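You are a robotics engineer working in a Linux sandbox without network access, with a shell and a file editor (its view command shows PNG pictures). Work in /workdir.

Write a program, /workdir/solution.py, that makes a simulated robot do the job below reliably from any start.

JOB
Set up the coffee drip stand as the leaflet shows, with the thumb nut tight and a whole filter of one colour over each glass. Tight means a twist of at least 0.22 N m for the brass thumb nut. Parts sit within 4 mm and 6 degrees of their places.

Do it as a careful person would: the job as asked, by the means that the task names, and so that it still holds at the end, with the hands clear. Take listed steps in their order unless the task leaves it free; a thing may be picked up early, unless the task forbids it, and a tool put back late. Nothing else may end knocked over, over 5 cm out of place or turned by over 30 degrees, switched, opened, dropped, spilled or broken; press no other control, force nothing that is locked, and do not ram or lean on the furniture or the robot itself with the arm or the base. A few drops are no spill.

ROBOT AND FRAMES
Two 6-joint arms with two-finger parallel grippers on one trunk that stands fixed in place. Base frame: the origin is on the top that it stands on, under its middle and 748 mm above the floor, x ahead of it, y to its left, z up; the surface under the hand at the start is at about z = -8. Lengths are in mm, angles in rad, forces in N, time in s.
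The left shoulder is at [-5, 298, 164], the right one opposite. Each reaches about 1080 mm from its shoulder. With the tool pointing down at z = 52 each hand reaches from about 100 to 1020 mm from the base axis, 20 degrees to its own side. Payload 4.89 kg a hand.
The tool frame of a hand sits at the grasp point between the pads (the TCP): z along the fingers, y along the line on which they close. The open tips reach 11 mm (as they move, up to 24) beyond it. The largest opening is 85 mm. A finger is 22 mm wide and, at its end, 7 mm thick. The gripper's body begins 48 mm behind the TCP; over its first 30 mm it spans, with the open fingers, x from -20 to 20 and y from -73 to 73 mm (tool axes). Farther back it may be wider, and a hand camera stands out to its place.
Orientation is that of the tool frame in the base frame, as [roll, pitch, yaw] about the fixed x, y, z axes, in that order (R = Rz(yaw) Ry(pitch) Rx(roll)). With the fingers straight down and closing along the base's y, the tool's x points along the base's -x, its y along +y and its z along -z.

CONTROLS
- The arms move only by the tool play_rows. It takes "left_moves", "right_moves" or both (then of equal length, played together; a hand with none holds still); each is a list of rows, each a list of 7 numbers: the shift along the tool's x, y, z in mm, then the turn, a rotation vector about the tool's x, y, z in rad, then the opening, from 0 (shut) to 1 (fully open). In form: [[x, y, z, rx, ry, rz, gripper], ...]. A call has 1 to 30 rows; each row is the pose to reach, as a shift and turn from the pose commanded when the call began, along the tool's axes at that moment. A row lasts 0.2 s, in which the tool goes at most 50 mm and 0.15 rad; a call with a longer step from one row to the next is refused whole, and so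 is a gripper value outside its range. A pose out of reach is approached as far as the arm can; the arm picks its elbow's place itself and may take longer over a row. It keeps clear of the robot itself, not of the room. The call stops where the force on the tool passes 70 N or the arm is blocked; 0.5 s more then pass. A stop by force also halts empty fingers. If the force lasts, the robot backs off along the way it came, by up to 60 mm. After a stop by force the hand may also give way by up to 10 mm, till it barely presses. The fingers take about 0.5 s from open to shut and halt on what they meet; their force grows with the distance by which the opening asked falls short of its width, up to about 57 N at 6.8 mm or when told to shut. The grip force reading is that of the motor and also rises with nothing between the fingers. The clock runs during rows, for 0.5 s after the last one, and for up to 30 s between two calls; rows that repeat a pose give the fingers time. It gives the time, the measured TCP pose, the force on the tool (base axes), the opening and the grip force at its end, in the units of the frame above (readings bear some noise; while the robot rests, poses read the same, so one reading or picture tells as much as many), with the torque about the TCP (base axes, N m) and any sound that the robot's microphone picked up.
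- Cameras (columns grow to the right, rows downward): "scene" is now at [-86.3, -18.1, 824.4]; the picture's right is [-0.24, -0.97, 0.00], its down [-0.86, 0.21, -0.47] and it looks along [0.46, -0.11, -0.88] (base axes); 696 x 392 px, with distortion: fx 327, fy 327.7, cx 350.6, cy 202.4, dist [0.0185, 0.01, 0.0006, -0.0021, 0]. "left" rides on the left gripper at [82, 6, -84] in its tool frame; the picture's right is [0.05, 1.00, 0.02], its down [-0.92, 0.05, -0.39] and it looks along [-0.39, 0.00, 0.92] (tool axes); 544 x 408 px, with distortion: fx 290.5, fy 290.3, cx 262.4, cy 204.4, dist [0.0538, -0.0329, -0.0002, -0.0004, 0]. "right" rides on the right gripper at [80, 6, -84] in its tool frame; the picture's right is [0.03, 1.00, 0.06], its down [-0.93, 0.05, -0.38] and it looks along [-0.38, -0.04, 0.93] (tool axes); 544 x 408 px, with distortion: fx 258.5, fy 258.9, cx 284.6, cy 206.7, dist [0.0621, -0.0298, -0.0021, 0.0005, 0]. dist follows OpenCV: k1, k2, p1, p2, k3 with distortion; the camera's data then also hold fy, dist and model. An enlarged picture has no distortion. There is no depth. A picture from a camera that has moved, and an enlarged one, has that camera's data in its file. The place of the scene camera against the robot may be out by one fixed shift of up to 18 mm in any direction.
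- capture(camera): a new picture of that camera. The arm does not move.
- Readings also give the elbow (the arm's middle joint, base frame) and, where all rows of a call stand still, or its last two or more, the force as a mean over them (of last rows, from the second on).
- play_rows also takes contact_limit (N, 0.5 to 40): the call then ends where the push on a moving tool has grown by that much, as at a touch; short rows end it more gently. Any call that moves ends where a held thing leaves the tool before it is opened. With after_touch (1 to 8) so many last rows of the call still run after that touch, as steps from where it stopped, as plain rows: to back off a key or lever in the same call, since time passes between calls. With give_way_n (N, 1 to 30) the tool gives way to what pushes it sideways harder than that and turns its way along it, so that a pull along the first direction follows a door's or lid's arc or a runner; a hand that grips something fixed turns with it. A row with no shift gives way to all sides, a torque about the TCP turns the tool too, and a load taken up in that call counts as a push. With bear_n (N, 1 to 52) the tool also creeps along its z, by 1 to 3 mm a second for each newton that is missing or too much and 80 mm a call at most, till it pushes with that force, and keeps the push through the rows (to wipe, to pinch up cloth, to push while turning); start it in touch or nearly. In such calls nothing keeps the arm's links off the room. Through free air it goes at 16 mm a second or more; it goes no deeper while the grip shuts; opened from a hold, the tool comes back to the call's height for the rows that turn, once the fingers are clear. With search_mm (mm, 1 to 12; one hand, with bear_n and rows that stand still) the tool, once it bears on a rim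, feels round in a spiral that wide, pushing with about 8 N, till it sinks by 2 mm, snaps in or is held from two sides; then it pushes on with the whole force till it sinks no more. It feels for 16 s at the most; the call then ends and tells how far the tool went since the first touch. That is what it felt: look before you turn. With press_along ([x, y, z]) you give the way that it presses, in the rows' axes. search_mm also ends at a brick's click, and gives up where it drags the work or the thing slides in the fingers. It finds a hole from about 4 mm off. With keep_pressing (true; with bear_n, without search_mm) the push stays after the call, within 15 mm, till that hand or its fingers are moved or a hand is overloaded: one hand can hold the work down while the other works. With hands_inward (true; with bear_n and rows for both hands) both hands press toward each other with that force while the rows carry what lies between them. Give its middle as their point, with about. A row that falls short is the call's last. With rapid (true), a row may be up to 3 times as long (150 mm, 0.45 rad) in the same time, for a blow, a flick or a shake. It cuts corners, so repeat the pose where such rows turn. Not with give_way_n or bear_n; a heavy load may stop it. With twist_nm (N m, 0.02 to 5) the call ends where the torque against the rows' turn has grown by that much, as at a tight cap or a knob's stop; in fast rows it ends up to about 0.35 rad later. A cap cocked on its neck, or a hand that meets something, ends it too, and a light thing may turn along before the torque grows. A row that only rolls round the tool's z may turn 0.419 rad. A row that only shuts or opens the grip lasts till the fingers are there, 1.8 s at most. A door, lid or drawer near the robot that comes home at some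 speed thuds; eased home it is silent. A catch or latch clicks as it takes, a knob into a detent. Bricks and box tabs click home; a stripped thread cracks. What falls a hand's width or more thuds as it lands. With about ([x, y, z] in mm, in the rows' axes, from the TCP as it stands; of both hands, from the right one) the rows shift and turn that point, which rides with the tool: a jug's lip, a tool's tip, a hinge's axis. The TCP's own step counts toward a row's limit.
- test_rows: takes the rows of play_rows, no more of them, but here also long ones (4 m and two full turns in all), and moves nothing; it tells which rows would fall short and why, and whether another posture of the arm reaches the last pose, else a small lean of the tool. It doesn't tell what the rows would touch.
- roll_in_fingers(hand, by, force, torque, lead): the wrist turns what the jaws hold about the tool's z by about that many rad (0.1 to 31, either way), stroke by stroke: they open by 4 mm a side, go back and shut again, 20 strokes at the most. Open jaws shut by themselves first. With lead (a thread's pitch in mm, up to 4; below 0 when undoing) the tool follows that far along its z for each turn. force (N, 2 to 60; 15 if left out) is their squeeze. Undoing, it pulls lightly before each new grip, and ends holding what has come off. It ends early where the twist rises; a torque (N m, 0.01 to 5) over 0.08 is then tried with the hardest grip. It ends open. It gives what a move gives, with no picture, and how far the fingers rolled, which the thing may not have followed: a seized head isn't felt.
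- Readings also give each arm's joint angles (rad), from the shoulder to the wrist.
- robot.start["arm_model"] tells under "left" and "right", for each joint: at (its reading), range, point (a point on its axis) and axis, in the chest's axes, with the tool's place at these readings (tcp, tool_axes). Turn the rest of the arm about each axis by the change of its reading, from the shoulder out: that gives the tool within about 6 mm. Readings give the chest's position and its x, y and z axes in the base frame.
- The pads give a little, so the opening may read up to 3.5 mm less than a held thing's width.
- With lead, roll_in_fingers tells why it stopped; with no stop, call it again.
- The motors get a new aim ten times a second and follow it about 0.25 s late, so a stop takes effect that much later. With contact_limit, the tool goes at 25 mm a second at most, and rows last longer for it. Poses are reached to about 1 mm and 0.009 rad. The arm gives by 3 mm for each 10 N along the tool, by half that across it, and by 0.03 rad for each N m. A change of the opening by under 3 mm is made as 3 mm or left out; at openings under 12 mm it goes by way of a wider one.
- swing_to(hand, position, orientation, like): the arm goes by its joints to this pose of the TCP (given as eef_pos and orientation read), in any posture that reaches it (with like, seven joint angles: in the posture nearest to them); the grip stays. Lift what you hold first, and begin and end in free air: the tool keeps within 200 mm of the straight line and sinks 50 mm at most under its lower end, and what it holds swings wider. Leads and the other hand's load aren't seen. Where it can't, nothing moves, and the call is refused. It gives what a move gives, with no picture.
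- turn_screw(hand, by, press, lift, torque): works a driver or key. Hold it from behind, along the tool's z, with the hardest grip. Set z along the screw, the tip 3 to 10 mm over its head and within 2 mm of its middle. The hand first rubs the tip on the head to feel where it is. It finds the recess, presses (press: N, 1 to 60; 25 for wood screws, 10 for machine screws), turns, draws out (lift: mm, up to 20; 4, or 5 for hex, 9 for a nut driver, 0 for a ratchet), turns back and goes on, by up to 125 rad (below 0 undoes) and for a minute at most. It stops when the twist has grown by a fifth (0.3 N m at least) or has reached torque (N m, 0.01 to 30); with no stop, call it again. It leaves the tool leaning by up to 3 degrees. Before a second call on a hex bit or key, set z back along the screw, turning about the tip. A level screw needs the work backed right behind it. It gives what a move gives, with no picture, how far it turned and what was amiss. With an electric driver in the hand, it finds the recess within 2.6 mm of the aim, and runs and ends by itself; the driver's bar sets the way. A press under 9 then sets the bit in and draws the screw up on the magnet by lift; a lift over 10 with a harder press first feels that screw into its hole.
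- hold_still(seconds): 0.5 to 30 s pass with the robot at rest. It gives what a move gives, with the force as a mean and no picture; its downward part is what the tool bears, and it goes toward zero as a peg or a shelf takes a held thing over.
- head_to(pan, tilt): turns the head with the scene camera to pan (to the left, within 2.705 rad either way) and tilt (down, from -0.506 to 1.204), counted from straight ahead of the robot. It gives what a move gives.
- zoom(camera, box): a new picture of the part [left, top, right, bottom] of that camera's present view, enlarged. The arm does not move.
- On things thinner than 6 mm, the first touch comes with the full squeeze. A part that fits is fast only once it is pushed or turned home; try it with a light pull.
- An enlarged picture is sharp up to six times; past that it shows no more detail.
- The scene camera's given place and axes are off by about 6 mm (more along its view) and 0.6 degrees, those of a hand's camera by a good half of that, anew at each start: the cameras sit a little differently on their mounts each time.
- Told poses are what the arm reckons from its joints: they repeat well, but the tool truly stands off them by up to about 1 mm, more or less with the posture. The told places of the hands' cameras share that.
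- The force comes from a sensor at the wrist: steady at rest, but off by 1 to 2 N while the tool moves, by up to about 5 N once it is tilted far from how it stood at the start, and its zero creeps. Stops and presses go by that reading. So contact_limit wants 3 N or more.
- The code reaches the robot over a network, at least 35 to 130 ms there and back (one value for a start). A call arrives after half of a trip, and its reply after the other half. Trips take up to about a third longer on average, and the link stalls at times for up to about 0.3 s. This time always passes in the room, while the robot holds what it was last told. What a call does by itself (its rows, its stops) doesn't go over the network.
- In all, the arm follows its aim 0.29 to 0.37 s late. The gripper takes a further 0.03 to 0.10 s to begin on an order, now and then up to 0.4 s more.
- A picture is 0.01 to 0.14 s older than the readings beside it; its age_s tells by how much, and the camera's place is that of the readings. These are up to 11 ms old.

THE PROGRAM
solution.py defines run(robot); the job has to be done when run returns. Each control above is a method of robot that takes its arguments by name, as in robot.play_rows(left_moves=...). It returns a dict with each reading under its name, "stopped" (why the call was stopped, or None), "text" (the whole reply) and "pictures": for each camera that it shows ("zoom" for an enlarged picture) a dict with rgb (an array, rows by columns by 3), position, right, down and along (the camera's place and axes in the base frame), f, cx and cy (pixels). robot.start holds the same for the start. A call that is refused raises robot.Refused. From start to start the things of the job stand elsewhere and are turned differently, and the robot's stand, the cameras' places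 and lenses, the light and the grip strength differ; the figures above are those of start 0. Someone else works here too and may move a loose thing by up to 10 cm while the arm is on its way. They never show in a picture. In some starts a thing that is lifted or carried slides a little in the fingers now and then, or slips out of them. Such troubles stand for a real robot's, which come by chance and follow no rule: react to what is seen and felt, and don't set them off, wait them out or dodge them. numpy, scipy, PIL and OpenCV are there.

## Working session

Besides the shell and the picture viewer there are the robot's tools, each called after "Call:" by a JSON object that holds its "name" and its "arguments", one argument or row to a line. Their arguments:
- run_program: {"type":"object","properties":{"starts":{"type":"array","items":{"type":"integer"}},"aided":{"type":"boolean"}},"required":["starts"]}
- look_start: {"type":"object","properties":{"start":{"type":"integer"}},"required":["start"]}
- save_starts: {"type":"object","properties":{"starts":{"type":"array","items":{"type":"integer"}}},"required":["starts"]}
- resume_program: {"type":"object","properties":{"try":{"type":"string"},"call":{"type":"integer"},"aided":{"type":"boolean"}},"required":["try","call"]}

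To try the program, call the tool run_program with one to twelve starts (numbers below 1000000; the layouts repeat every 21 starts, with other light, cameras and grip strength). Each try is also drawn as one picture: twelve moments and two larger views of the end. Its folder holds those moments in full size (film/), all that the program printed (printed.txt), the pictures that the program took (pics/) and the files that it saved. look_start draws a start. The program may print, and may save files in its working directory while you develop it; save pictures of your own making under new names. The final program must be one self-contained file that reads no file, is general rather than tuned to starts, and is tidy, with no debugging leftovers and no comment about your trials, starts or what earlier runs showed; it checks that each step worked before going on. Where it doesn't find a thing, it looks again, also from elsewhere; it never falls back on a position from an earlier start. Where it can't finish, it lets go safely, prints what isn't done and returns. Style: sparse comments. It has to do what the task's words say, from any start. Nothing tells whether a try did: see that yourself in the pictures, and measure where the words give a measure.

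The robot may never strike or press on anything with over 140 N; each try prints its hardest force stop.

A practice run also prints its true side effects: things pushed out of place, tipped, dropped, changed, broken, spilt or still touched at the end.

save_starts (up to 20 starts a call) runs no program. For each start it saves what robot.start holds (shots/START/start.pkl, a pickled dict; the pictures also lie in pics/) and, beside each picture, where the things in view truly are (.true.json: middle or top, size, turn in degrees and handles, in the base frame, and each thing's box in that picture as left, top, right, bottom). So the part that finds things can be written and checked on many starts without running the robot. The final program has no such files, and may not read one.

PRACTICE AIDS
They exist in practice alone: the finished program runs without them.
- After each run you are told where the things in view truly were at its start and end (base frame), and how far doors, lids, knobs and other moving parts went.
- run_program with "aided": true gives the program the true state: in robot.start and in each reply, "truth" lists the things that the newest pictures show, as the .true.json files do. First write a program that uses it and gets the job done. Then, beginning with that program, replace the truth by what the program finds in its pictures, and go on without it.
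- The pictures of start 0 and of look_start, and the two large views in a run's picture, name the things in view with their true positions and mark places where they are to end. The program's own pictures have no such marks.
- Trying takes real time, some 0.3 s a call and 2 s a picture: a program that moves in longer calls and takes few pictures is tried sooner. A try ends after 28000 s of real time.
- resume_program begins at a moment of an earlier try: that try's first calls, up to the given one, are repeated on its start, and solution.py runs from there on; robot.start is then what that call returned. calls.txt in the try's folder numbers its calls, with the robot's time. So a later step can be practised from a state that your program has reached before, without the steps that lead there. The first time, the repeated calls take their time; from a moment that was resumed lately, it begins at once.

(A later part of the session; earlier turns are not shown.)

```bash
cd /workdir; python3 dev/summ.py 026 | cut -c1-210 | head -130
```

```text
== 026_start420 447 t=653.4 real=1070 | cal ['0.73', '0.73'] strokes 8 tight 8 0.41 drops ['14.0', '14.0'] maxlean 0.20 | The drip stand is set up.
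    339 feel_in? green chamber 0.54 [ 456.  -238.7  153.6] tilt 0 d [-0.4 -0.4 -0.1]
== 026_start421 557 t=742.2 real=1192 | cal ['0.68', '0.68'] strokes 7 tight 5 0.37 drops [] maxlean 0.20 | Stopped, as the green press could not be fitted. Not done: green press, red press, green lid, red lid.
     find_parts green chamber 0.52 [ 230.7 -502.5   17.2] tilt 1
     find_parts red chamber 0.52 [239.2 246.8  22.1] tilt 1
    159 t=241 brass nut #0   sits [-0.5 -0.6 -1.3] tilt 0.08
    283 green chamber: it has moved
    290 inspect green chamber 0.00 LOW [ 230.7 -502.5   20.5] tilt 5 d [ 0.1 -1.3  0.5]
    342 measure_hold? green press 0.06 LOW [ 500.1 -258.8  259.2] tilt 13 d [4.  4.8 3.4]
    342 green press: it has slipped
    363 place? green chamber 0.00 LOW [ 458.3 -263.   149.4] tilt 0 d [0. 0. 0.]
    363 green press: the right arm did not get there: stopped in row 5 (right hand): the held thing left the tool; the commanded pose is n
    381 inspect green press 0.00 LOW [ 479.3 -129.4    8.8] tilt 0 d [0. 0. 0.]
    381 inspect green press 0.00 LOW [ 479.3 -129.4    8.8] tilt 0 d [0. 0. 0.]
    381 inspect green press 0.00 LOW [ 479.3 -129.4    8.8] tilt 0 d [0. 0. 0.]
    381 inspect green press 0.14 LOW [ 514.4 -175.1   11.7] tilt 124 d [ 35.1 -45.8   2.9]
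    381 inspect green press 0.00 LOW [ 479.3 -129.4    8.8] tilt 0 d [0. 0. 0.]
    381 inspect green press 0.09 LOW [ 311.2 -251.3   12.3] tilt 130 d [-168.1 -121.9    3.5]
    381 inspect green press 0.00 LOW [ 479.3 -129.4    8.8] tilt 0 d [0. 0. 0.]
    381 inspect green press 0.00 LOW [ 479.3 -129.4    8.8] tilt 0 d [0. 0. 0.]
    381 green press: it is not where it was
    398 find_parts green press 0.34 [ 530.1 -111.8   11.1] tilt 6
    398 inspect green press 0.00 LOW [ 530.1 -111.8   11.1] tilt 6 d [0. 0. 0.]
    398 inspect green press 0.07 LOW [ 338.3 -183.3   14.8] tilt 7 d [-191.8  -71.6    3.7]
    398 inspect green press 0.00 LOW [ 530.1 -111.8   11.1] tilt 6 d [0. 0. 0.]
    398 inspect green press 0.00 LOW [ 530.1 -111.8   11.1] tilt 6 d [0. 0. 0.]
    398 inspect green press 0.00 LOW [ 530.1 -111.8   11.1] tilt 6 d [0. 0. 0.]
    398 inspect green press 0.08 LOW [ 319.2 -165.6   11.4] tilt 3 d [-210.9  -53.8    0.4]
    398 inspect green press 0.00 LOW [ 530.1 -111.8   11.1] tilt 6 d [0. 0. 0.]
    398 inspect green press 0.00 LOW [ 530.1 -111.8   11.1] tilt 6 d [0. 0. 0.]
    398 green press: it is not where it was
    456 find_parts green press 0.28 LOW [451.2  21.1  12.3] tilt 131
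    456 green press: it was not found
    497 find_parts green press 0.50 [ 542.8 -140.6   13.1] tilt 11
    497 inspect green press 0.00 LOW [ 542.8 -140.6   13.1] tilt 11 d [0. 0. 0.]
    497 inspect green press 0.00 LOW [ 542.8 -140.6   13.1] tilt 11 d [0. 0. 0.]
    497 inspect green press 0.00 LOW [ 542.8 -140.6   13.1] tilt 11 d [0. 0. 0.]
    497 inspect green press 0.00 LOW [ 542.8 -140.6   13.1] tilt 11 d [0. 0. 0.]
    497 inspect green press 0.00 LOW [ 542.8 -140.6   13.1] tilt 11 d [0. 0. 0.]
    497 inspect green press 0.09 LOW [ 329.3 -195.2   10.6] tilt 118 d [-213.6  -54.6   -2.5]
    497 inspect green press 0.00 LOW [ 542.8 -140.6   13.1] tilt 11 d [0. 0. 0.]
    497 inspect green press 0.11 LOW [ 333.9 -110.4   10.9] tilt 128 d [-209.    30.2   -2.2]
    497 green press: it is not where it was
== 026_start422 445 t=651.9 real=1064 | cal ['0.7', '0.73'] strokes 9 tight 6 0.41 drops ['14.0', '14.0'] maxlean 0.20 | The drip stand is set up.
     find_parts green chamber 0.54 [  -2.9 -175.1   17. ] tilt 1
    158 t=234 brass nut #0   sits [-0.7 -0.1  2. ] tilt 0.08
    266 place? wooden bridge 0.53 [403.4  68.1 111.4] tilt 0 d [-1.1  0.3 -0. ]
== 026_start424 449 t=646.7 real=1038 | cal ['0.75', '0.67'] strokes 7 tight 11 0.38 drops ['14.0', '14.0'] maxlean 0.10 | The drip stand is set up.
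    158 brass nut: the left arm did not get there: stopped in row 7 (left hand): the held thing left the tool; the commanded pose is now t
    294 green chamber: there is no clear way for the right arm
== 026_start425 491 t=721.5 real=1172 | cal ['0.67', '0.69'] strokes 10 tight 21 0.38 drops ['12.0', '14.0'] maxlean 0.20 | The drip stand is set up.
     find_parts red chamber 0.34 [290.2 551.9  22.1] tilt 2
     find_parts clear glass 0.52 [ 321.6 -362.8   37.6] tilt 4
    159 measure_hold? brass nut 0.48 [421.3 111.  207. ] tilt 12 d [-0.3 -0.5 -1.7]
    159 measure_hold? brass nut 0.40 LOW [381.5 132.7 160.2] tilt 4 d [-0.4 -0.1  0.4]
    159 brass nut: it has slipped
    182 measure_hold? brass nut 0.48 [428.6 134.4 206.3] tilt 6 d [ 0.9  0.2 -1.1]
    182 t=283 brass nut #1   sits [0.5 0.7 3.1] tilt 0.06
== 026_start428 508 t=731.4 real=1179 | cal ['0.68', '0.67'] strokes 9 tight 10 0.37 drops ['12.0', '10.0'] maxlean 0.33 | The drip stand is set up.
    129 pick? wooden bridge 0.00 LOW [ 248.9 -194.4   -3.1] tilt 0 d [0. 0. 0.]
    129 wooden bridge: it has moved
    138 inspect wooden bridge 0.00 LOW [ 248.9 -194.4   -3.1] tilt 0 d [0. 0. 0.]
    138 inspect wooden bridge 0.17 LOW [ 197.5 -202.7   -2.4] tilt 0 d [-51.4  -8.3   0.7]
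    138 inspect wooden bridge 0.00 LOW [ 248.9 -194.4   -3.1] tilt 0 d [0. 0. 0.]
    138 inspect wooden bridge 0.12 LOW [ 197.7 -202.8   -2.7] tilt 0 d [-51.2  -8.5   0.5]
    138 inspect wooden bridge 0.00 LOW [ 248.9 -194.4   -3.1] tilt 0 d [0. 0. 0.]
    138 inspect wooden bridge 0.22 LOW [ 178.7 -207.7   -1.6] tilt 1 d [-70.2 -13.3   1.5]
    138 inspect wooden bridge 0.00 LOW [ 248.9 -194.4   -3.1] tilt 0 d [0. 0. 0.]
    138 inspect wooden bridge 0.14 LOW [156.5 -62.4  -2.3] tilt 1 d [-92.4 132.    0.8]
    138 wooden bridge: it is not where it was
    155 t=231 wooden bridge #2 touches 10.8
    358 t=542 green chamber #0   sits [1.6 1.3 0.9] tilt 0.09
== 026_start429 443 t=631.7 real=1050 | cal ['0.72', '0.74'] strokes 8 tight 15 0.37 drops ['12.0', '12.0'] maxlean 0.20 | The drip stand is set up.
== 026_start430 434 t=632.0 real=1013 | cal ['0.77', '0.72'] strokes 7 tight 8 0.4 drops ['14.0', '14.0'] maxlean 0.20 | The drip stand is set up.
== 026_start431 461 t=714.8 real=1065 | cal ['0.66', '0.7', '0.71'] strokes 7 tight 7 0.36 drops ['12.0', '12.0'] maxlean 0.46 | The drip stand is set up.
    153 t=243 wooden bridge #0 touches 11.1
== 026_start432 453 t=649.7 real=1100 | cal ['0.72', '0.72'] strokes 9 tight 17 0.41 drops ['12.0', '12.0'] maxlean 0.33 | The drip stand is set up.
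    154 t=235 brass nut #0   sits [-0.8  0.1  0.9] tilt 0.08
    294 t=442 green chamber #0   sits [ 0.9 -1.2  1.3] tilt 0.10
    294 t=442 green chamber #0   sits [ 1.1 -1.   0.9] tilt 0.10
    347 measure_hold? green press 0.50 [470.  100.9 190.9] tilt 1 d [-0.1  0.1 -0. ]
== 026_start434 439 t=673.7 real=1100 | cal ['0.7', '0.71'] strokes 8 tight 8 0.4 drops ['12.0', '12.0'] maxlean 0.10 | The drip stand is set up.
== 026_start436 495 t=787.4 real=1185 | cal ['0.7', '0.68'] strokes 10 tight 8 0.38 drops ['12.0', '18.0'] maxlean 0.46 | The drip stand is set up.
    306 t=516 green chamber #0   sits [3.2 0.2 0.5] tilt 0.12
    306 t=516 green chamber #0   sits [ 3.6  0.7 -2.4] tilt 0.11
    306 green chamber: it does not sit right
    337 inspect green chamber 0.52 [ 534.2 -121.5  136.4] tilt 12 d [ 0.9 -0.   3. ]
    337 pick green chamber 0.47 [ 535.6 -120.8  133. ] tilt 7 d [ 1.5  0.7 -3.4]
```

```bash
cd /workdir; ls; ls dev; wc -l dev/p*.py
```

```text
__pycache__
dev
m.png
m1.png
pics
runs
shots
solution.py
start0
tab.py
aided_job.py
build.sh
cal
cal_all.py
data.py
e1.py
e2.py
e3.py
e4.py
e5.py
e6.py
ed.py
ex1.py
ex2.py
ex3.py
ex4.py
ex5.py
fake.py
lib0.py
mont.py
o1.txt
old
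p1_shapes.py
p2_vision.py
p3_arm.py
p4_job.py
rec.py
resume.py
rz.py
shapes_fit.py
summ.py
t.py
t_a.py
t_b.py
t_c.py
t_d.py
t_label.py
t_place.py
t_search.py
vlib.py
  298 dev/p1_shapes.py
  332 dev/p2_vision.py
  243 dev/p3_arm.py
  548 dev/p4_job.py
 1421 total
```

```bash
cd /workdir; cat dev/p4_job.py
```

```text
# ---------------------------------------------------------------- the job

ATTEMPTS = 6
LEANS = (0, *(sign * lean for lean in (0.1, 0.2, 0.33, 0.46, 0.6, 0.8, 1.0, 1.25, 1.45, 1.8, 2.1) for sign in (1, -1)))
PROBES = np.vstack([np.zeros(3), 1.2 * ring(5), -2.4 * ring(7), np.zeros(3)])

Grasp = namedtuple("Grasp", "merit arm pose opening")


def upright(place, heading, lean):
    return shift(*place) @ spin(heading) @ DOWN @ pitch(-lean)


def hover(poses):
    return shift(0, 0, 20) @ poses @ shift(0, 0, -45)


class Part(Thing):
    """A thing of the kit, which goes on its support at one end of the stand or in the middle."""

    def __init__(self, kind, colour, support=None, side=0):
        super().__init__(kind, colour)
        self.support, self.side, self.seated = support, side, support is None
        self.false_leads = []

    @property
    def width(self):
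        return GRIPS[self.kind].width * self.scale

    @property
    def headings(self):
        return circle(2 if self.shape[0].hx else 24)

    @property
    def seat(self):
        pose = self.support.pose @ shift((self.side - self.support.side) * SPAN * self.scale, 0, 0)
        beneath = SEATS[self.support.kind].height if self.support.support else 0
        return shift(0, 0, (SEATS[self.kind].height - beneath) * self.scale) @ pose

    def grip(self, heading, lean, height):
        """The tool's pose in the part's frame, with the fingertips at a height."""
        overlap = min(11, self.width / 3)
        pivot = height * self.scale + 3 + 8 * abs(np.sin(lean)) + (overlap - 3) * np.cos(lean)
        pivot += (self.radius + 3) * np.tan(max(abs(lean) - np.pi / 2, 0))
        return upright((0, 0, pivot), heading, lean) @ shift(0, 0, overlap - tip_reach(self.width))

    def accept(self, sighting, least=SURE):
        note(self, sighting, least)  # DEV
        if sighting.score > least:
            self.pose = sighting.thing.pose
        return sighting.score > least


class Job:
    def __init__(self, robot):
        self.robot = robot
        self.arms = [Arm(robot, side) for side in ("left", "right")]
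        self.arm = min(self.arms, key=lambda arm: arm.sign * arm.pose[1, 3])
        self.fixtures = [Thing("trunk", pose=np.eye(4))]
        self.fixtures += [Thing("foot", pose=shift(*arm.foot[:2], 0)) for arm in self.arms]
        self.base = Part("base", "wooden")
        bridge = Part("bridge", "wooden", self.base)
        saucers = [Part("saucer", "green", bridge, 1), Part("saucer", "red", bridge, -1)]
        chambers = [Part("chamber", saucer.colour, saucer, saucer.side) for saucer in saucers]
        self.parts = [Part("glass", "clear", self.base, side) for side in (1, -1)]
        self.parts += [bridge, Part("nut", "brass", bridge), *saucers, *chambers]
        self.parts += [Part(kind, chamber.colour, chamber, chamber.side)
                       for kind in ("press", "lid") for chamber in chambers]
        self.scene, self.scene_views, self.hand_views, self.surveys = None, [], [], 0

    @property
    def table(self):
        return 0 if self.base.pose is None else self.base.pose[2, 3]

    def things(self, but=None):
        return [thing for thing in (*self.fixtures, self.base, *self.parts)
                if thing.pose is not None and thing not in (but, self.arm.load)]

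    # ------------------------------------------------------------ moving

    def other(self, arm):
        return self.arms[arm is self.arms[0]]

    def obstacles(self, arm):
        return self.things() + self.other(arm).limbs(self.other(arm).pose)

    def park(self, arm):
        """Swings an arm out to its side, as far as there is a way."""
        if arm.sign * arm.pose[1, 3] < 750:
            obstacles = self.obstacles(arm)
            arm.travel(arm.rests[arm.clearance(arm.rests, obstacles, WIDEST) > 25], obstacles, WIDEST)

    def use(self, arm):
        self.park(self.other(arm))
        self.arm = arm

    def go_view(self, target, distance, lean, twist=None):
        """Brings the hand's camera before a target, as nearly as it can at the distance, lean and twist."""
        arm, obstacles = self.arm, self.obstacles(self.arm)
        past_load = arm.load is not None and arm.load.kind == "bridge"
        ray = np.array((-0.39, 0.33, 0.86) if past_load else (-0.2, 0, 0.98))
        options = np.array([(farther, tipped, heading) for farther in (0, 60, 120)
                            for tipped in (0, -0.2, 0.2, 0.45) for heading in circle(24)])
        poses = np.array([upright(target, heading, lean + tipped)
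                          @ shift(*-(arm.camera.mount[:3, 3] + (distance + farther) * ray))
                          for farther, tipped, heading in options])
        margins, twists, _ = arm.posture(poses)
        twist = arm.twist(arm.pose) / 2 if twist is None else twist
        order = np.argsort(options[:, 0] / 35 + 5 * abs(options[:, 1]) + abs(twists - twist))
        usable = (margins > 5) & (arm.clearance(poses, obstacles, arm.gap if arm.load else WIDEST) > 20)
        arm.travel(poses[order[usable[order]]][:40:5], obstacles, None if arm.load else WIDEST)

    # ------------------------------------------------------------ finding

    def survey(self):
        """Pictures of the whole table from the hands, turned differently each time, and then from the head."""
        self.hand_views = []
        for arm in sorted(self.arms, key=lambda arm: arm is not self.arm):
            self.use(arm)
            for x, y in ((120, -20), (310, 100), (310, 370), (300, 630)):
                with suppress(NoWay):
                    self.go_view(np.array([x, arm.sign * y, 0]), 545, -0.39, (0, 1.2, -1.2)[self.surveys % 3])
                    self.hand_views += [arm.look(box=(left, 0, left + 0.66, 0.72)) for left in (0, 0.34)]
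        self.surveys += 1
        self.park(self.arm)
        self.scene_views = [self.scene.view(np.eye(4), (x, y, 0) + patch_of(300, 600))
                            for x in (200, 600) for y in (-230, 230)]

    def find_glasses_by_feet(self):
        self.robot.head_to(pan=0.0, tilt=1.15)
        self.scene = Camera(self.robot, "scene", self.robot.capture(camera="scene")["pictures"]["scene"], np.eye(4))
        self.scene.view(np.eye(4), TABLE_SPOTS)
        feet = [arm.foot * (1, 1, 0) for arm in self.arms]
        views = [self.scene.view(np.eye(4), foot + patch_of(240, 480)) for foot in feet]
        spots = np.vstack([foot + patch_of(150, 100) for foot in feet])
        for glass in self.parts[:2]:
            glass.scale = 1.04
            found = search(glass, views, spots, glass.resting(0), UNMEASURED, self.things())
            glass.accept(found)
            glass.scale = found.thing.scale

    def read_leaflet(self):
        """Notes where the leaflet stands. Returns 1 if it shows the green filter on the left, else -1."""
        stances = [spin(heading) @ shift(0, 0, 39) @ pitch(-1.08) @ spin(side * np.pi / 2)
                   for heading in np.linspace(-0.5, 0.5, 7) for side in (-1, 1)]
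        spots = SEARCH_SPOTS + (400, 0, 0)
        found = search(Thing("panel", "green"), self.scene_views, spots, stances, UNMEASURED)
        for arm in self.arms:
            for y in (0, 300 * arm.sign):
                if found.score < 0.6:
                    with suppress(NoWay):
                        self.use(arm)
                        self.go_view(np.array([600, y, 40]), 500, 0.1)
                        found = search(found.thing, [arm.look(box=WHOLE)], spots, stances, UNMEASURED)
        if found.score < 0.6:
            raise Trouble("the leaflet was not found")
        left = np.sign(found.thing.pose[1, 0])
        heading = heading_of(found.thing.pose) - left * np.pi / 2
        pose = shift(*found.thing.middle[:2], 0) @ spin(heading) @ shift(*-PANEL_ON_LEAFLET[:2, 3], 0)
        self.fixtures.append(Thing("leaflet", pose=pose))
        print("leaflet", round(found.score, 2), left, pose[:2, 3].round())  # DEV
        return left

    def stand(self):
        """The base with all that is seated on it, as one thing."""
        shape = list(self.base.shape)
        for part in self.parts:
            rise = SEATS[part.kind].height - THREAD * (part.kind == "nut")
            for slab in part.shape if part.seated else ():
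                stuff = slab.stuff if part.colour == "wooden" or slab.stuff == VOID else TRIM
                shape.append(slab._replace(z0=min(slab.z0, slab.z1 - 4) + rise, z1=slab.z1 + rise,
                                           x=slab.x + part.side * SPAN, stuff=stuff))
        return Thing("base", "wooden", self.base.pose, self.base.scale, shape)

    def move_stand(self, pose):
        change = pose @ inverse(self.base.pose)
        for part in (self.base, *self.parts):
            if part.seated:
                part.pose = change @ part.pose

    def refind_stand(self):
        stand = self.stand()
        stances = [spin(heading_of(stand.pose) + turn) for turn in np.linspace(-0.9, 0.9, 13)]
        for lean in (-0.2, 0.15, -0.45):
            self.go_view(self.base.middle, 400, lean)
            found = search(stand, [self.arm.look(box=WHOLE)], stand.pose[:3, 3] + patch_of(100, 100),
                           stances, UNMEASURED)
            note(self.base, found, FAINT)  # DEV
            if found.score > FAINT:
                self.move_stand(shift(0, 0, self.table - found.thing.pose[2, 3]) @ found.thing.pose)
                return
        raise Trouble("the stand is not where it was")

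    def calibrate(self, arm):
        """Corrects a hand's camera from all round the stand; the first to do so also measures the kit."""
        self.use(arm)
        freedom = SLIDING if any(other.calibrated for other in self.arms) else UNMEASURED
        for _ in range(3):
            stand, views = self.stand(), []
            for distance, lean, twist in ((380, -0.2, -2.6), (270, 0.25, -1.4), (330, -0.65, 0),
                                          (240, -0.2, 0.3), (380, 0.2, 1.5), (260, -0.2, 2.6)):
                self.go_view(self.base.middle - 25 * UP, distance, lean, twist)
                views.append(arm.look(stand.hull()))
            for reach in (20, 6):
                score, stand = fit(stand, views, freedom, self.fixtures, reach, [arm.camera])
            print("calibrated", arm.side, round(score, 2), round(stand.scale, 3), stand.pose[:3, 3].round(1))  # DEV
            if score > SURE and min(agreement(stand, view, self.fixtures) for view in views) > FAINT:
                self.move_stand(stand.pose)
                for part in (self.base, *self.parts):
                    part.scale = stand.scale
                arm.calibrated = True
                return views
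            arm.camera.correction = np.eye(4)
            self.refind_stand()
        raise Trouble(f"the {arm.side} camera could not measure the stand")

    def calibrate_arms(self):
        """Calibrates the arms that need it and can get to the stand. Returns their pictures."""
        views = []
        for arm in self.arms:
            if not arm.calibrated:
                with suppress(NoWay):
                    views += self.calibrate(arm)
        if not any(arm.calibrated for arm in self.arms):
            raise Trouble("neither arm can get to the stand")
        return views

    def lettering(self, pose, views):
        """How golden the front of the post looks, if the base has that pose."""
        points = apply(pose, self.base.scale * LABEL)
        facing = [view for view in views if unit(points[0] - view.eye) @ pose[:3, 1] > 0.15]
        return max((view.tint("brass", points).mean() for view in facing if view.shows(points).all()), default=-0.7)

    def seek(self, part, views, spots):
        """The best sighting of a loose part, standing or toppled, about the spots."""
        spots, others = spots * (1, 1, 0) + (self.table + 3) * UP, self.things(part) + part.false_leads
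        found = search(part, views, spots, part.resting(0), LOOSE, others)
        if found.score < SURE and part.kind in TOPPLED and views is not self.scene_views:
            found = likeliest(found, search(part, views, spots, part.resting(TOPPLED[part.kind]), LOOSE, others))
        return found

    def find_parts(self):
        calibrated = [arm.camera for arm in self.arms if arm.calibrated]
        views = [view for view in self.hand_views if view.camera in calibrated]
        for part in sorted(self.parts, key=lambda part: (part.colour == "clear", -part.radius)):
            if not part.seated:
                found = self.seek(part, views, SEARCH_SPOTS)
                if found.score < SURE:
                    found = likeliest(found, self.seek(part, self.scene_views, SEARCH_SPOTS))
                part.accept(found, FAINT)

    def inspect(self, part, lean, earlier=()):
        """Measures a part from close by, looking round for it if it has moved. Returns the pictures of it."""
        for tipped in (0, 0.3, -0.25, 0):
            self.go_view(part.middle, 250, lean + tipped)
            views = [*earlier, self.arm.look(part.hull())]
            found = refine(part, views, LOOSE, self.things(part))
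            if part.accept(found):
                return views
            earlier = ()
            around = self.seek(part, [self.arm.look(box=WHOLE)], part.middle + patch_of(150, 100))
            part.accept(likeliest(found, around), FAINT)
        if not part.seated:
            part.false_leads.append(part.at(part.pose))
            part.pose = None
        raise Trouble("it is not where it was")

    def is_still_there(self, part, freedom, others):
        """Whether a picture from where the hand is shows a part about where it was, which it measures anew."""
        return part.accept(refine(part, [self.arm.look(part.hull())], freedom, others), STILL)

    def prepare(self):
        self.find_glasses_by_feet()
        for arm in self.arms:
            arm.rise(max(0, 340 - arm.pose[2, 3]), 44)
        while self.base.pose is None:
            if self.surveys == 3:
                raise Trouble("the stand's base was not found")
            self.survey()
            found = likeliest(*(search(self.base, [view], SEARCH_SPOTS, self.base.resting(0), UNMEASURED)
                                for view in self.hand_views + self.scene_views))
            if self.base.accept(found, FAINT):
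                self.base.scale = found.thing.scale
        green_left = self.read_leaflet()
        views = self.calibrate_arms()
        # Seen from the lettered front, the base's x runs to the right; from here on it points to the green end.
        turned = self.base.pose @ spin(np.pi)
        if green_left * (self.lettering(self.base.pose, views) - self.lettering(turned, views)) > 0:
            self.base.pose = turned
        self.find_parts()
        self.parts[:2] = sorted(self.parts[:2], key=lambda glass: np.inf if glass.pose is None else
                                min(norm(glass.middle - arm.foot) for arm in self.arms))

    # ------------------------------------------------------------ handling

    def effort(self, arm, part):
        return norm(part.middle - arm.foot) / 120 - 1.2 * (arm is self.arm)

    def plan(self, part, tried):
        """The best grasp of a part that can also set it on its seat, unlike those tried."""
        grip = GRIPS[part.kind]
        options = np.array([(heading, lean, height)
                            for height in grip.heights for lean in LEANS for heading in part.headings])
        frames = np.array([part.grip(*option) for option in options])
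        poses, leans = part.pose @ frames, abs(options[:, 1])
        costs = 8 * leans + 3 * (leans > grip.lean) - options[:, 2] / 4 + 3 * abs(poses[:, 2, 1])
        costs += sum(5 * (poses[:, :3, 1] @ grasp.pose[:3, 1]) ** 4 for grasp in tried)
        floor = Thing("floor", pose=shift(0, 0, part.hull()[:, 2].min()))
        grasps = []
        for arm in self.arms:
            margins, twists, _ = arm.posture(poses)
            at_seat = np.min([arm.posture(shift(0, 0, rise) @ part.seat @ frames)[0] for rise in (0, 70)], axis=0)
            at_seat = np.repeat(at_seat.reshape(-1, len(part.headings)).max(1), len(part.headings))
            margins = np.min([margins, arm.posture(hover(poses))[0], at_seat - 5], axis=0)
            usable = np.flatnonzero((margins > 0) & (poses[:, 2, 2] < -0.55) & arm.calibrated)
            things = self.things(part) + self.other(arm).limbs(self.other(arm).rests[0])
            effort = self.effort(arm, part) + sum(grasp.arm is arm for grasp in tried) ** 2
            for spare in (14, 8):
                opening, ends = min(part.width + spare, WIDEST), poses[usable]
                stages = ends, (ends + hover(ends)) / 2, hover(ends)
                gaps = np.min([arm.clearance(stage, things, opening) for stage in stages], axis=0)
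                merits = np.minimum(gaps, 6) + np.minimum(gaps, 20) / 10 + spare / 4 - effort
                merits += (np.minimum(margins, 10) / 10 - 0.4 * abs(twists) - costs)[usable]
                clear = (gaps > -2) & (arm.clearance(ends, [floor], opening) > -1.5)
                grasps += [Grasp(merit, arm, pose, opening) for merit, pose in zip(merits[clear], ends[clear])]
        if not grasps:
            raise Trouble("no hand can get at it")
        return max(grasps, key=lambda grasp: grasp.merit)

    def pinned_end(self, bridge, view):
        """The end of the bridge, 1 or -1, on which something lies, or 0."""
        covered = []
        for side in (1, -1):
            points = apply(bridge.pose, bridge.scale * (36 * ring(40) + (side * SPAN, 0, 12)))
            covered.append(np.mean((view.tint("wooden", points) < -0.1) & view.shows(points, self.things(bridge))))
        return int(covered[0] > covered[1] + 0.08) - int(covered[1] > covered[0] + 0.08)

    def pick(self, part, tried):
        self.use(min((arm for arm in self.arms if arm.calibrated), key=lambda arm: self.effort(arm, part)))
        views = self.inspect(part, -0.1)
        pinned = self.pinned_end(part, views[0]) if part.kind == "bridge" else 0
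        tried.append(self.plan(part, tried))
        _, arm, grasp, opening = tried[-1]
        hold = inverse(grasp) @ part.pose
        self.use(arm)
        arm.travel([hover(grasp)], self.obstacles(arm), opening)
        views.append(arm.look(part.hull()))
        found = refine(part, views, LOOSE, self.things(part))
        if not part.accept(found, FAINT) or refine(part, views[1:], LOOSE, self.things(part)).score < STILL:
            raise Trouble("it has moved")
        grasp = part.pose @ inverse(hold)
        if arm.is_off(hover(grasp), 5, 0.06):
            arm.line(hover(grasp))
        arm.line(grasp, 5, contact_limit=6)
        if arm.is_off(grasp, 4.5, 0.1):
            raise Trouble("the fingers met something on their way")
        if not self.is_still_there(part, LOOSE, self.things(part)):
            raise Trouble("it has moved")
        arm.open_to(part.width - 4.5)
        print(f"  grip {arm.side} lean {np.pi - tilt_of(hold):.2f} gap {arm.gap - part.width:.1f} sq {arm.squeeze} F {arm.force} pinned {pinned}")  # DEV
        if not arm.holds(part.width):
            raise Trouble("the fingers missed it")
        arm.load, arm.hold, arm.taken_at = part, hold, arm.pose
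        if pinned:
            arm.line(shift(*-45 * pinned * part.pose[:3, 0]) @ arm.pose, 8, contact_limit=15)
            arm.taken_at = arm.pose
        arm.rise(100, 16)
        if hold[2, 2] > 0:
            # Held from beneath, it is laid down with its top away from the arm, where the hand can get at that.
            level = unit(np.array([part.pose[:3, 2], part.middle - arm.foot]) * (1, 1, 0))
            arm.taken_at = part.moved(swing(*level)).pose @ inverse(hold)
            raise Trouble("it has to be turned round first")

    def landing(self, part):
        """The tool's pose that seats the held part, and how far above that the hand has to let go."""
        arm = self.arm
        ends = np.array([part.seat @ spin(heading) @ inverse(arm.hold) for heading in part.headings])
        margins, twists, _ = arm.posture(ends)
        margins = np.minimum(margins, arm.posture(shift(0, 0, 60) @ ends)[0])
        for drop in np.arange(0, SEATS[part.kind].depth * part.scale, 2):
            gaps = arm.clearance(shift(0, 0, drop) @ ends, self.obstacles(arm), part.width + 6, with_load=False)
            usable = (margins > 0) & (gaps > 2)
            if usable.any():
                merits = np.minimum(gaps, 12) / 2 - abs(twists - arm.twist(arm.pose))
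                return ends[usable][merits[usable].argmax()], drop
        raise Trouble("the hand cannot seat it as it is held")

    def measure_hold(self, part):
        """Sees anew how a part sits in the fingers."""
        arm = self.arm
        part.pose = arm.pose @ arm.hold
        if not arm.holds(part.width) or not self.is_still_there(part, HELD, self.things()):
            raise Trouble("it has slipped")
        arm.hold = inverse(arm.pose) @ part.pose

    def feel_in(self, part, end, drop):
        """Lowers the held part, at places round the supposed one, till it sinks into its seat."""
        arm, seat, rim = self.arm, SEATS[part.kind], -np.inf
        target = end @ arm.hold
        for probe in PROBES:
            self.measure_hold(part)
            end = target @ inverse(arm.hold)
            start, bottom = (shift(*(probe + z * UP)) @ end for z in (arm.pose[2, 3] - end[2, 3], drop or -6))
            touched = arm.play(paced(straight(start, bottom), 3), contact_limit=4)
            height = arm.pose[2, 3] - end[2, 3]
            print(f"  touch {touched} {height:.1f} drop {drop} at {(arm.pose - end)[:2, 3].round(1)}")  # DEV
            if not touched and not self.is_still_there(part.support, SLIDING, self.things(part.support)):
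                break
            if height < max(seat.slack + drop, rim - 0.6 * seat.depth):
                return
            if height < seat.depth + 4:
                rim = max(rim, height)
            arm.rise(8)
        raise Trouble("it does not go into its seat")

    def place(self, part):
        arm, support = self.arm, part.support
        for second_look in (False, True):
            end, _ = self.landing(part)
            self.go_view(part.seat[:3, 3], 170 + SEATS[part.kind].depth + part.height, 0, arm.twist(end))
            self.measure_hold(part)
            if self.is_still_there(support, SLIDING, [*self.things(support), part]):
                break
            if second_look:
                raise Trouble(f"the {support} is not where it was")
            self.refind_stand()
        end, drop = self.landing(part)
        above = shift(0, 0, SEATS[part.kind].depth * part.scale + 20) @ end
        arm.travel([above], self.obstacles(arm))
        self.feel_in(part, end, drop)
        arm.open_to(part.width + 6)
        arm.load, part.pose = None, part.seat
        arm.rise(SEATS[part.kind].depth + 30, 20)

    def confirm(self, part, sunk=0):
        """Makes sure, if in doubt from a second side, that a part sits on its seat."""
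        views = ()
        for lean in (-0.2, 0.2):
            views = self.inspect(part, lean, views)
            if len(views) > 1:
                self.is_still_there(part.support, SLIDING, self.things(part.support))
            seat = shift(0, 0, -sunk) @ part.seat
            error = part.middle - part.at(seat).middle
            print(f"  sits {error.round(1)} tilt {tilt_of(part.pose):.2f}")  # DEV
            if norm(error[:2]) < 3.3 and abs(error[2]) < 4 and tilt_of(part.pose) < max(0.08, 2.5 / part.radius):
                part.pose = shift(*part.middle[:2], seat[2, 3]) @ spin(heading_of(part.pose))
                part.seated = True
                return
        raise Trouble("it does not sit right")

    def tighten(self, nut):
        """Runs the nut down the thread stroke by stroke, then twists it tight while pressing the stand down."""
        arm = self.arm
        grip = shift(*nut.middle[:2], nut.seat[2, 3] - THREAD * nut.scale) @ nut.grip(0, 0, 8)
        wound = grip @ spin(arm.twist(grip) - 2.7)
        arm.travel([shift(0, 0, 40) @ wound], self.obstacles(arm), nut.width + 12)
        arm.line(wound, 5, contact_limit=6)
        for _ in range(16):
            arm.open_to(nut.width - 4.5)
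            if not arm.holds(nut.width):
                raise Trouble("the fingers missed it")
            stop = arm.roll(5.0, 0.34, bear_n=4, twist_nm=0.15)
            print("  stroke", arm.pose[:3, 3].round(1), arm.force, arm.torque[2], (stop or "")[:70])  # DEV
            if stop and self.twist_tight():
                arm.open_to(nut.width + 12)
                arm.rise(50)
                return
            arm.open_to(nut.width + 10)
            arm.roll(arm.twist(arm.pose) - 2.7, 0.41)
            arm.line(wound)
        raise Trouble("it does not get tight")

    def twist_tight(self):
        """Turns on in small steps till the torque, averaged as it trembles, stays high. False if it stays low."""
        arm, torques = self.arm, np.zeros(8)
        arm.open_to(arm.opening - 3)
        for count in range(60):
            arm.roll(0.03 * (torques[-1] < TIGHT + 0.05), 0.1, bear_n=14, keep_pressing=True)
            torques = np.r_[torques[1:], arm.torque[2]]
            print("  tight", arm.force, round(heading_of(arm.pose), 2), arm.torque[2])  # DEV
            if torques.mean() > TIGHT or (count > 12 and torques.mean() < 0.1):
                break
        return torques.mean() > TIGHT

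    def let_go(self):
        """Sets down whatever the hand holds where it came from, and lifts the hand clear."""
        arm, part = self.arm, self.arm.load
        if part and arm.squeeze > 6:
            arm.travel([shift(0, 0, 40) @ arm.taken_at], self.obstacles(arm))
            arm.line(shift(0, 0, -10) @ arm.taken_at, 4, contact_limit=4)
            part.pose = arm.pose @ arm.hold
        elif part:
            part.pose = shift(*(arm.pose @ arm.hold)[:2, 3], self.table) @ spin(heading_of(arm.pose @ arm.hold))
        arm.load = None
        if arm.squeeze > 6:
            arm.open_to(arm.gap + 10)
        arm.rise(np.clip(340 - arm.pose[2, 3], 0, 70), 20)

    def install(self, part):
        tried = []
        for attempt in range(ATTEMPTS):
            self.robot.tag = str(part); print(f"{self.robot.n} t={self.robot.t:.0f} {part} #{attempt}")  # DEV
            try:
                if not part.seated:
                    if self.calibrate_arms() or part.pose is None or attempt == 3:
                        self.survey()
                        self.find_parts()
                    if part.pose is None:
                        raise Trouble("it was not found")
                    self.pick(part, tried)
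                    self.place(part)
                    self.confirm(part)
                else:
                    self.refind_stand()
                    self.inspect(part, -0.2)
                if part.kind == "nut":
                    self.tighten(part)
                    self.refind_stand()
                    part.pose = shift(0, 0, -THREAD * part.scale) @ part.seat
                    self.confirm(part, THREAD * part.scale)
                return
            except Trouble as trouble:
                print(f"{part}: {trouble}")
                self.let_go()
        raise Trouble(f"the {part} could not be fitted")

    def withdraw(self):
        with suppress(Trouble):
            self.let_go()
        with suppress(Trouble):
            self.park(self.arm)


def run(robot):
    job = Job(robot)
    done = 0
    try:
        job.prepare()
        for part in job.parts:
            job.install(part)
            done += 1
        print("The drip stand is set up.")
    except Trouble as trouble:
        print(f"Stopped, as {trouble}. Not done: {', '.join(map(str, job.parts[done:]))}.")
    finally:
        job.withdraw()
```

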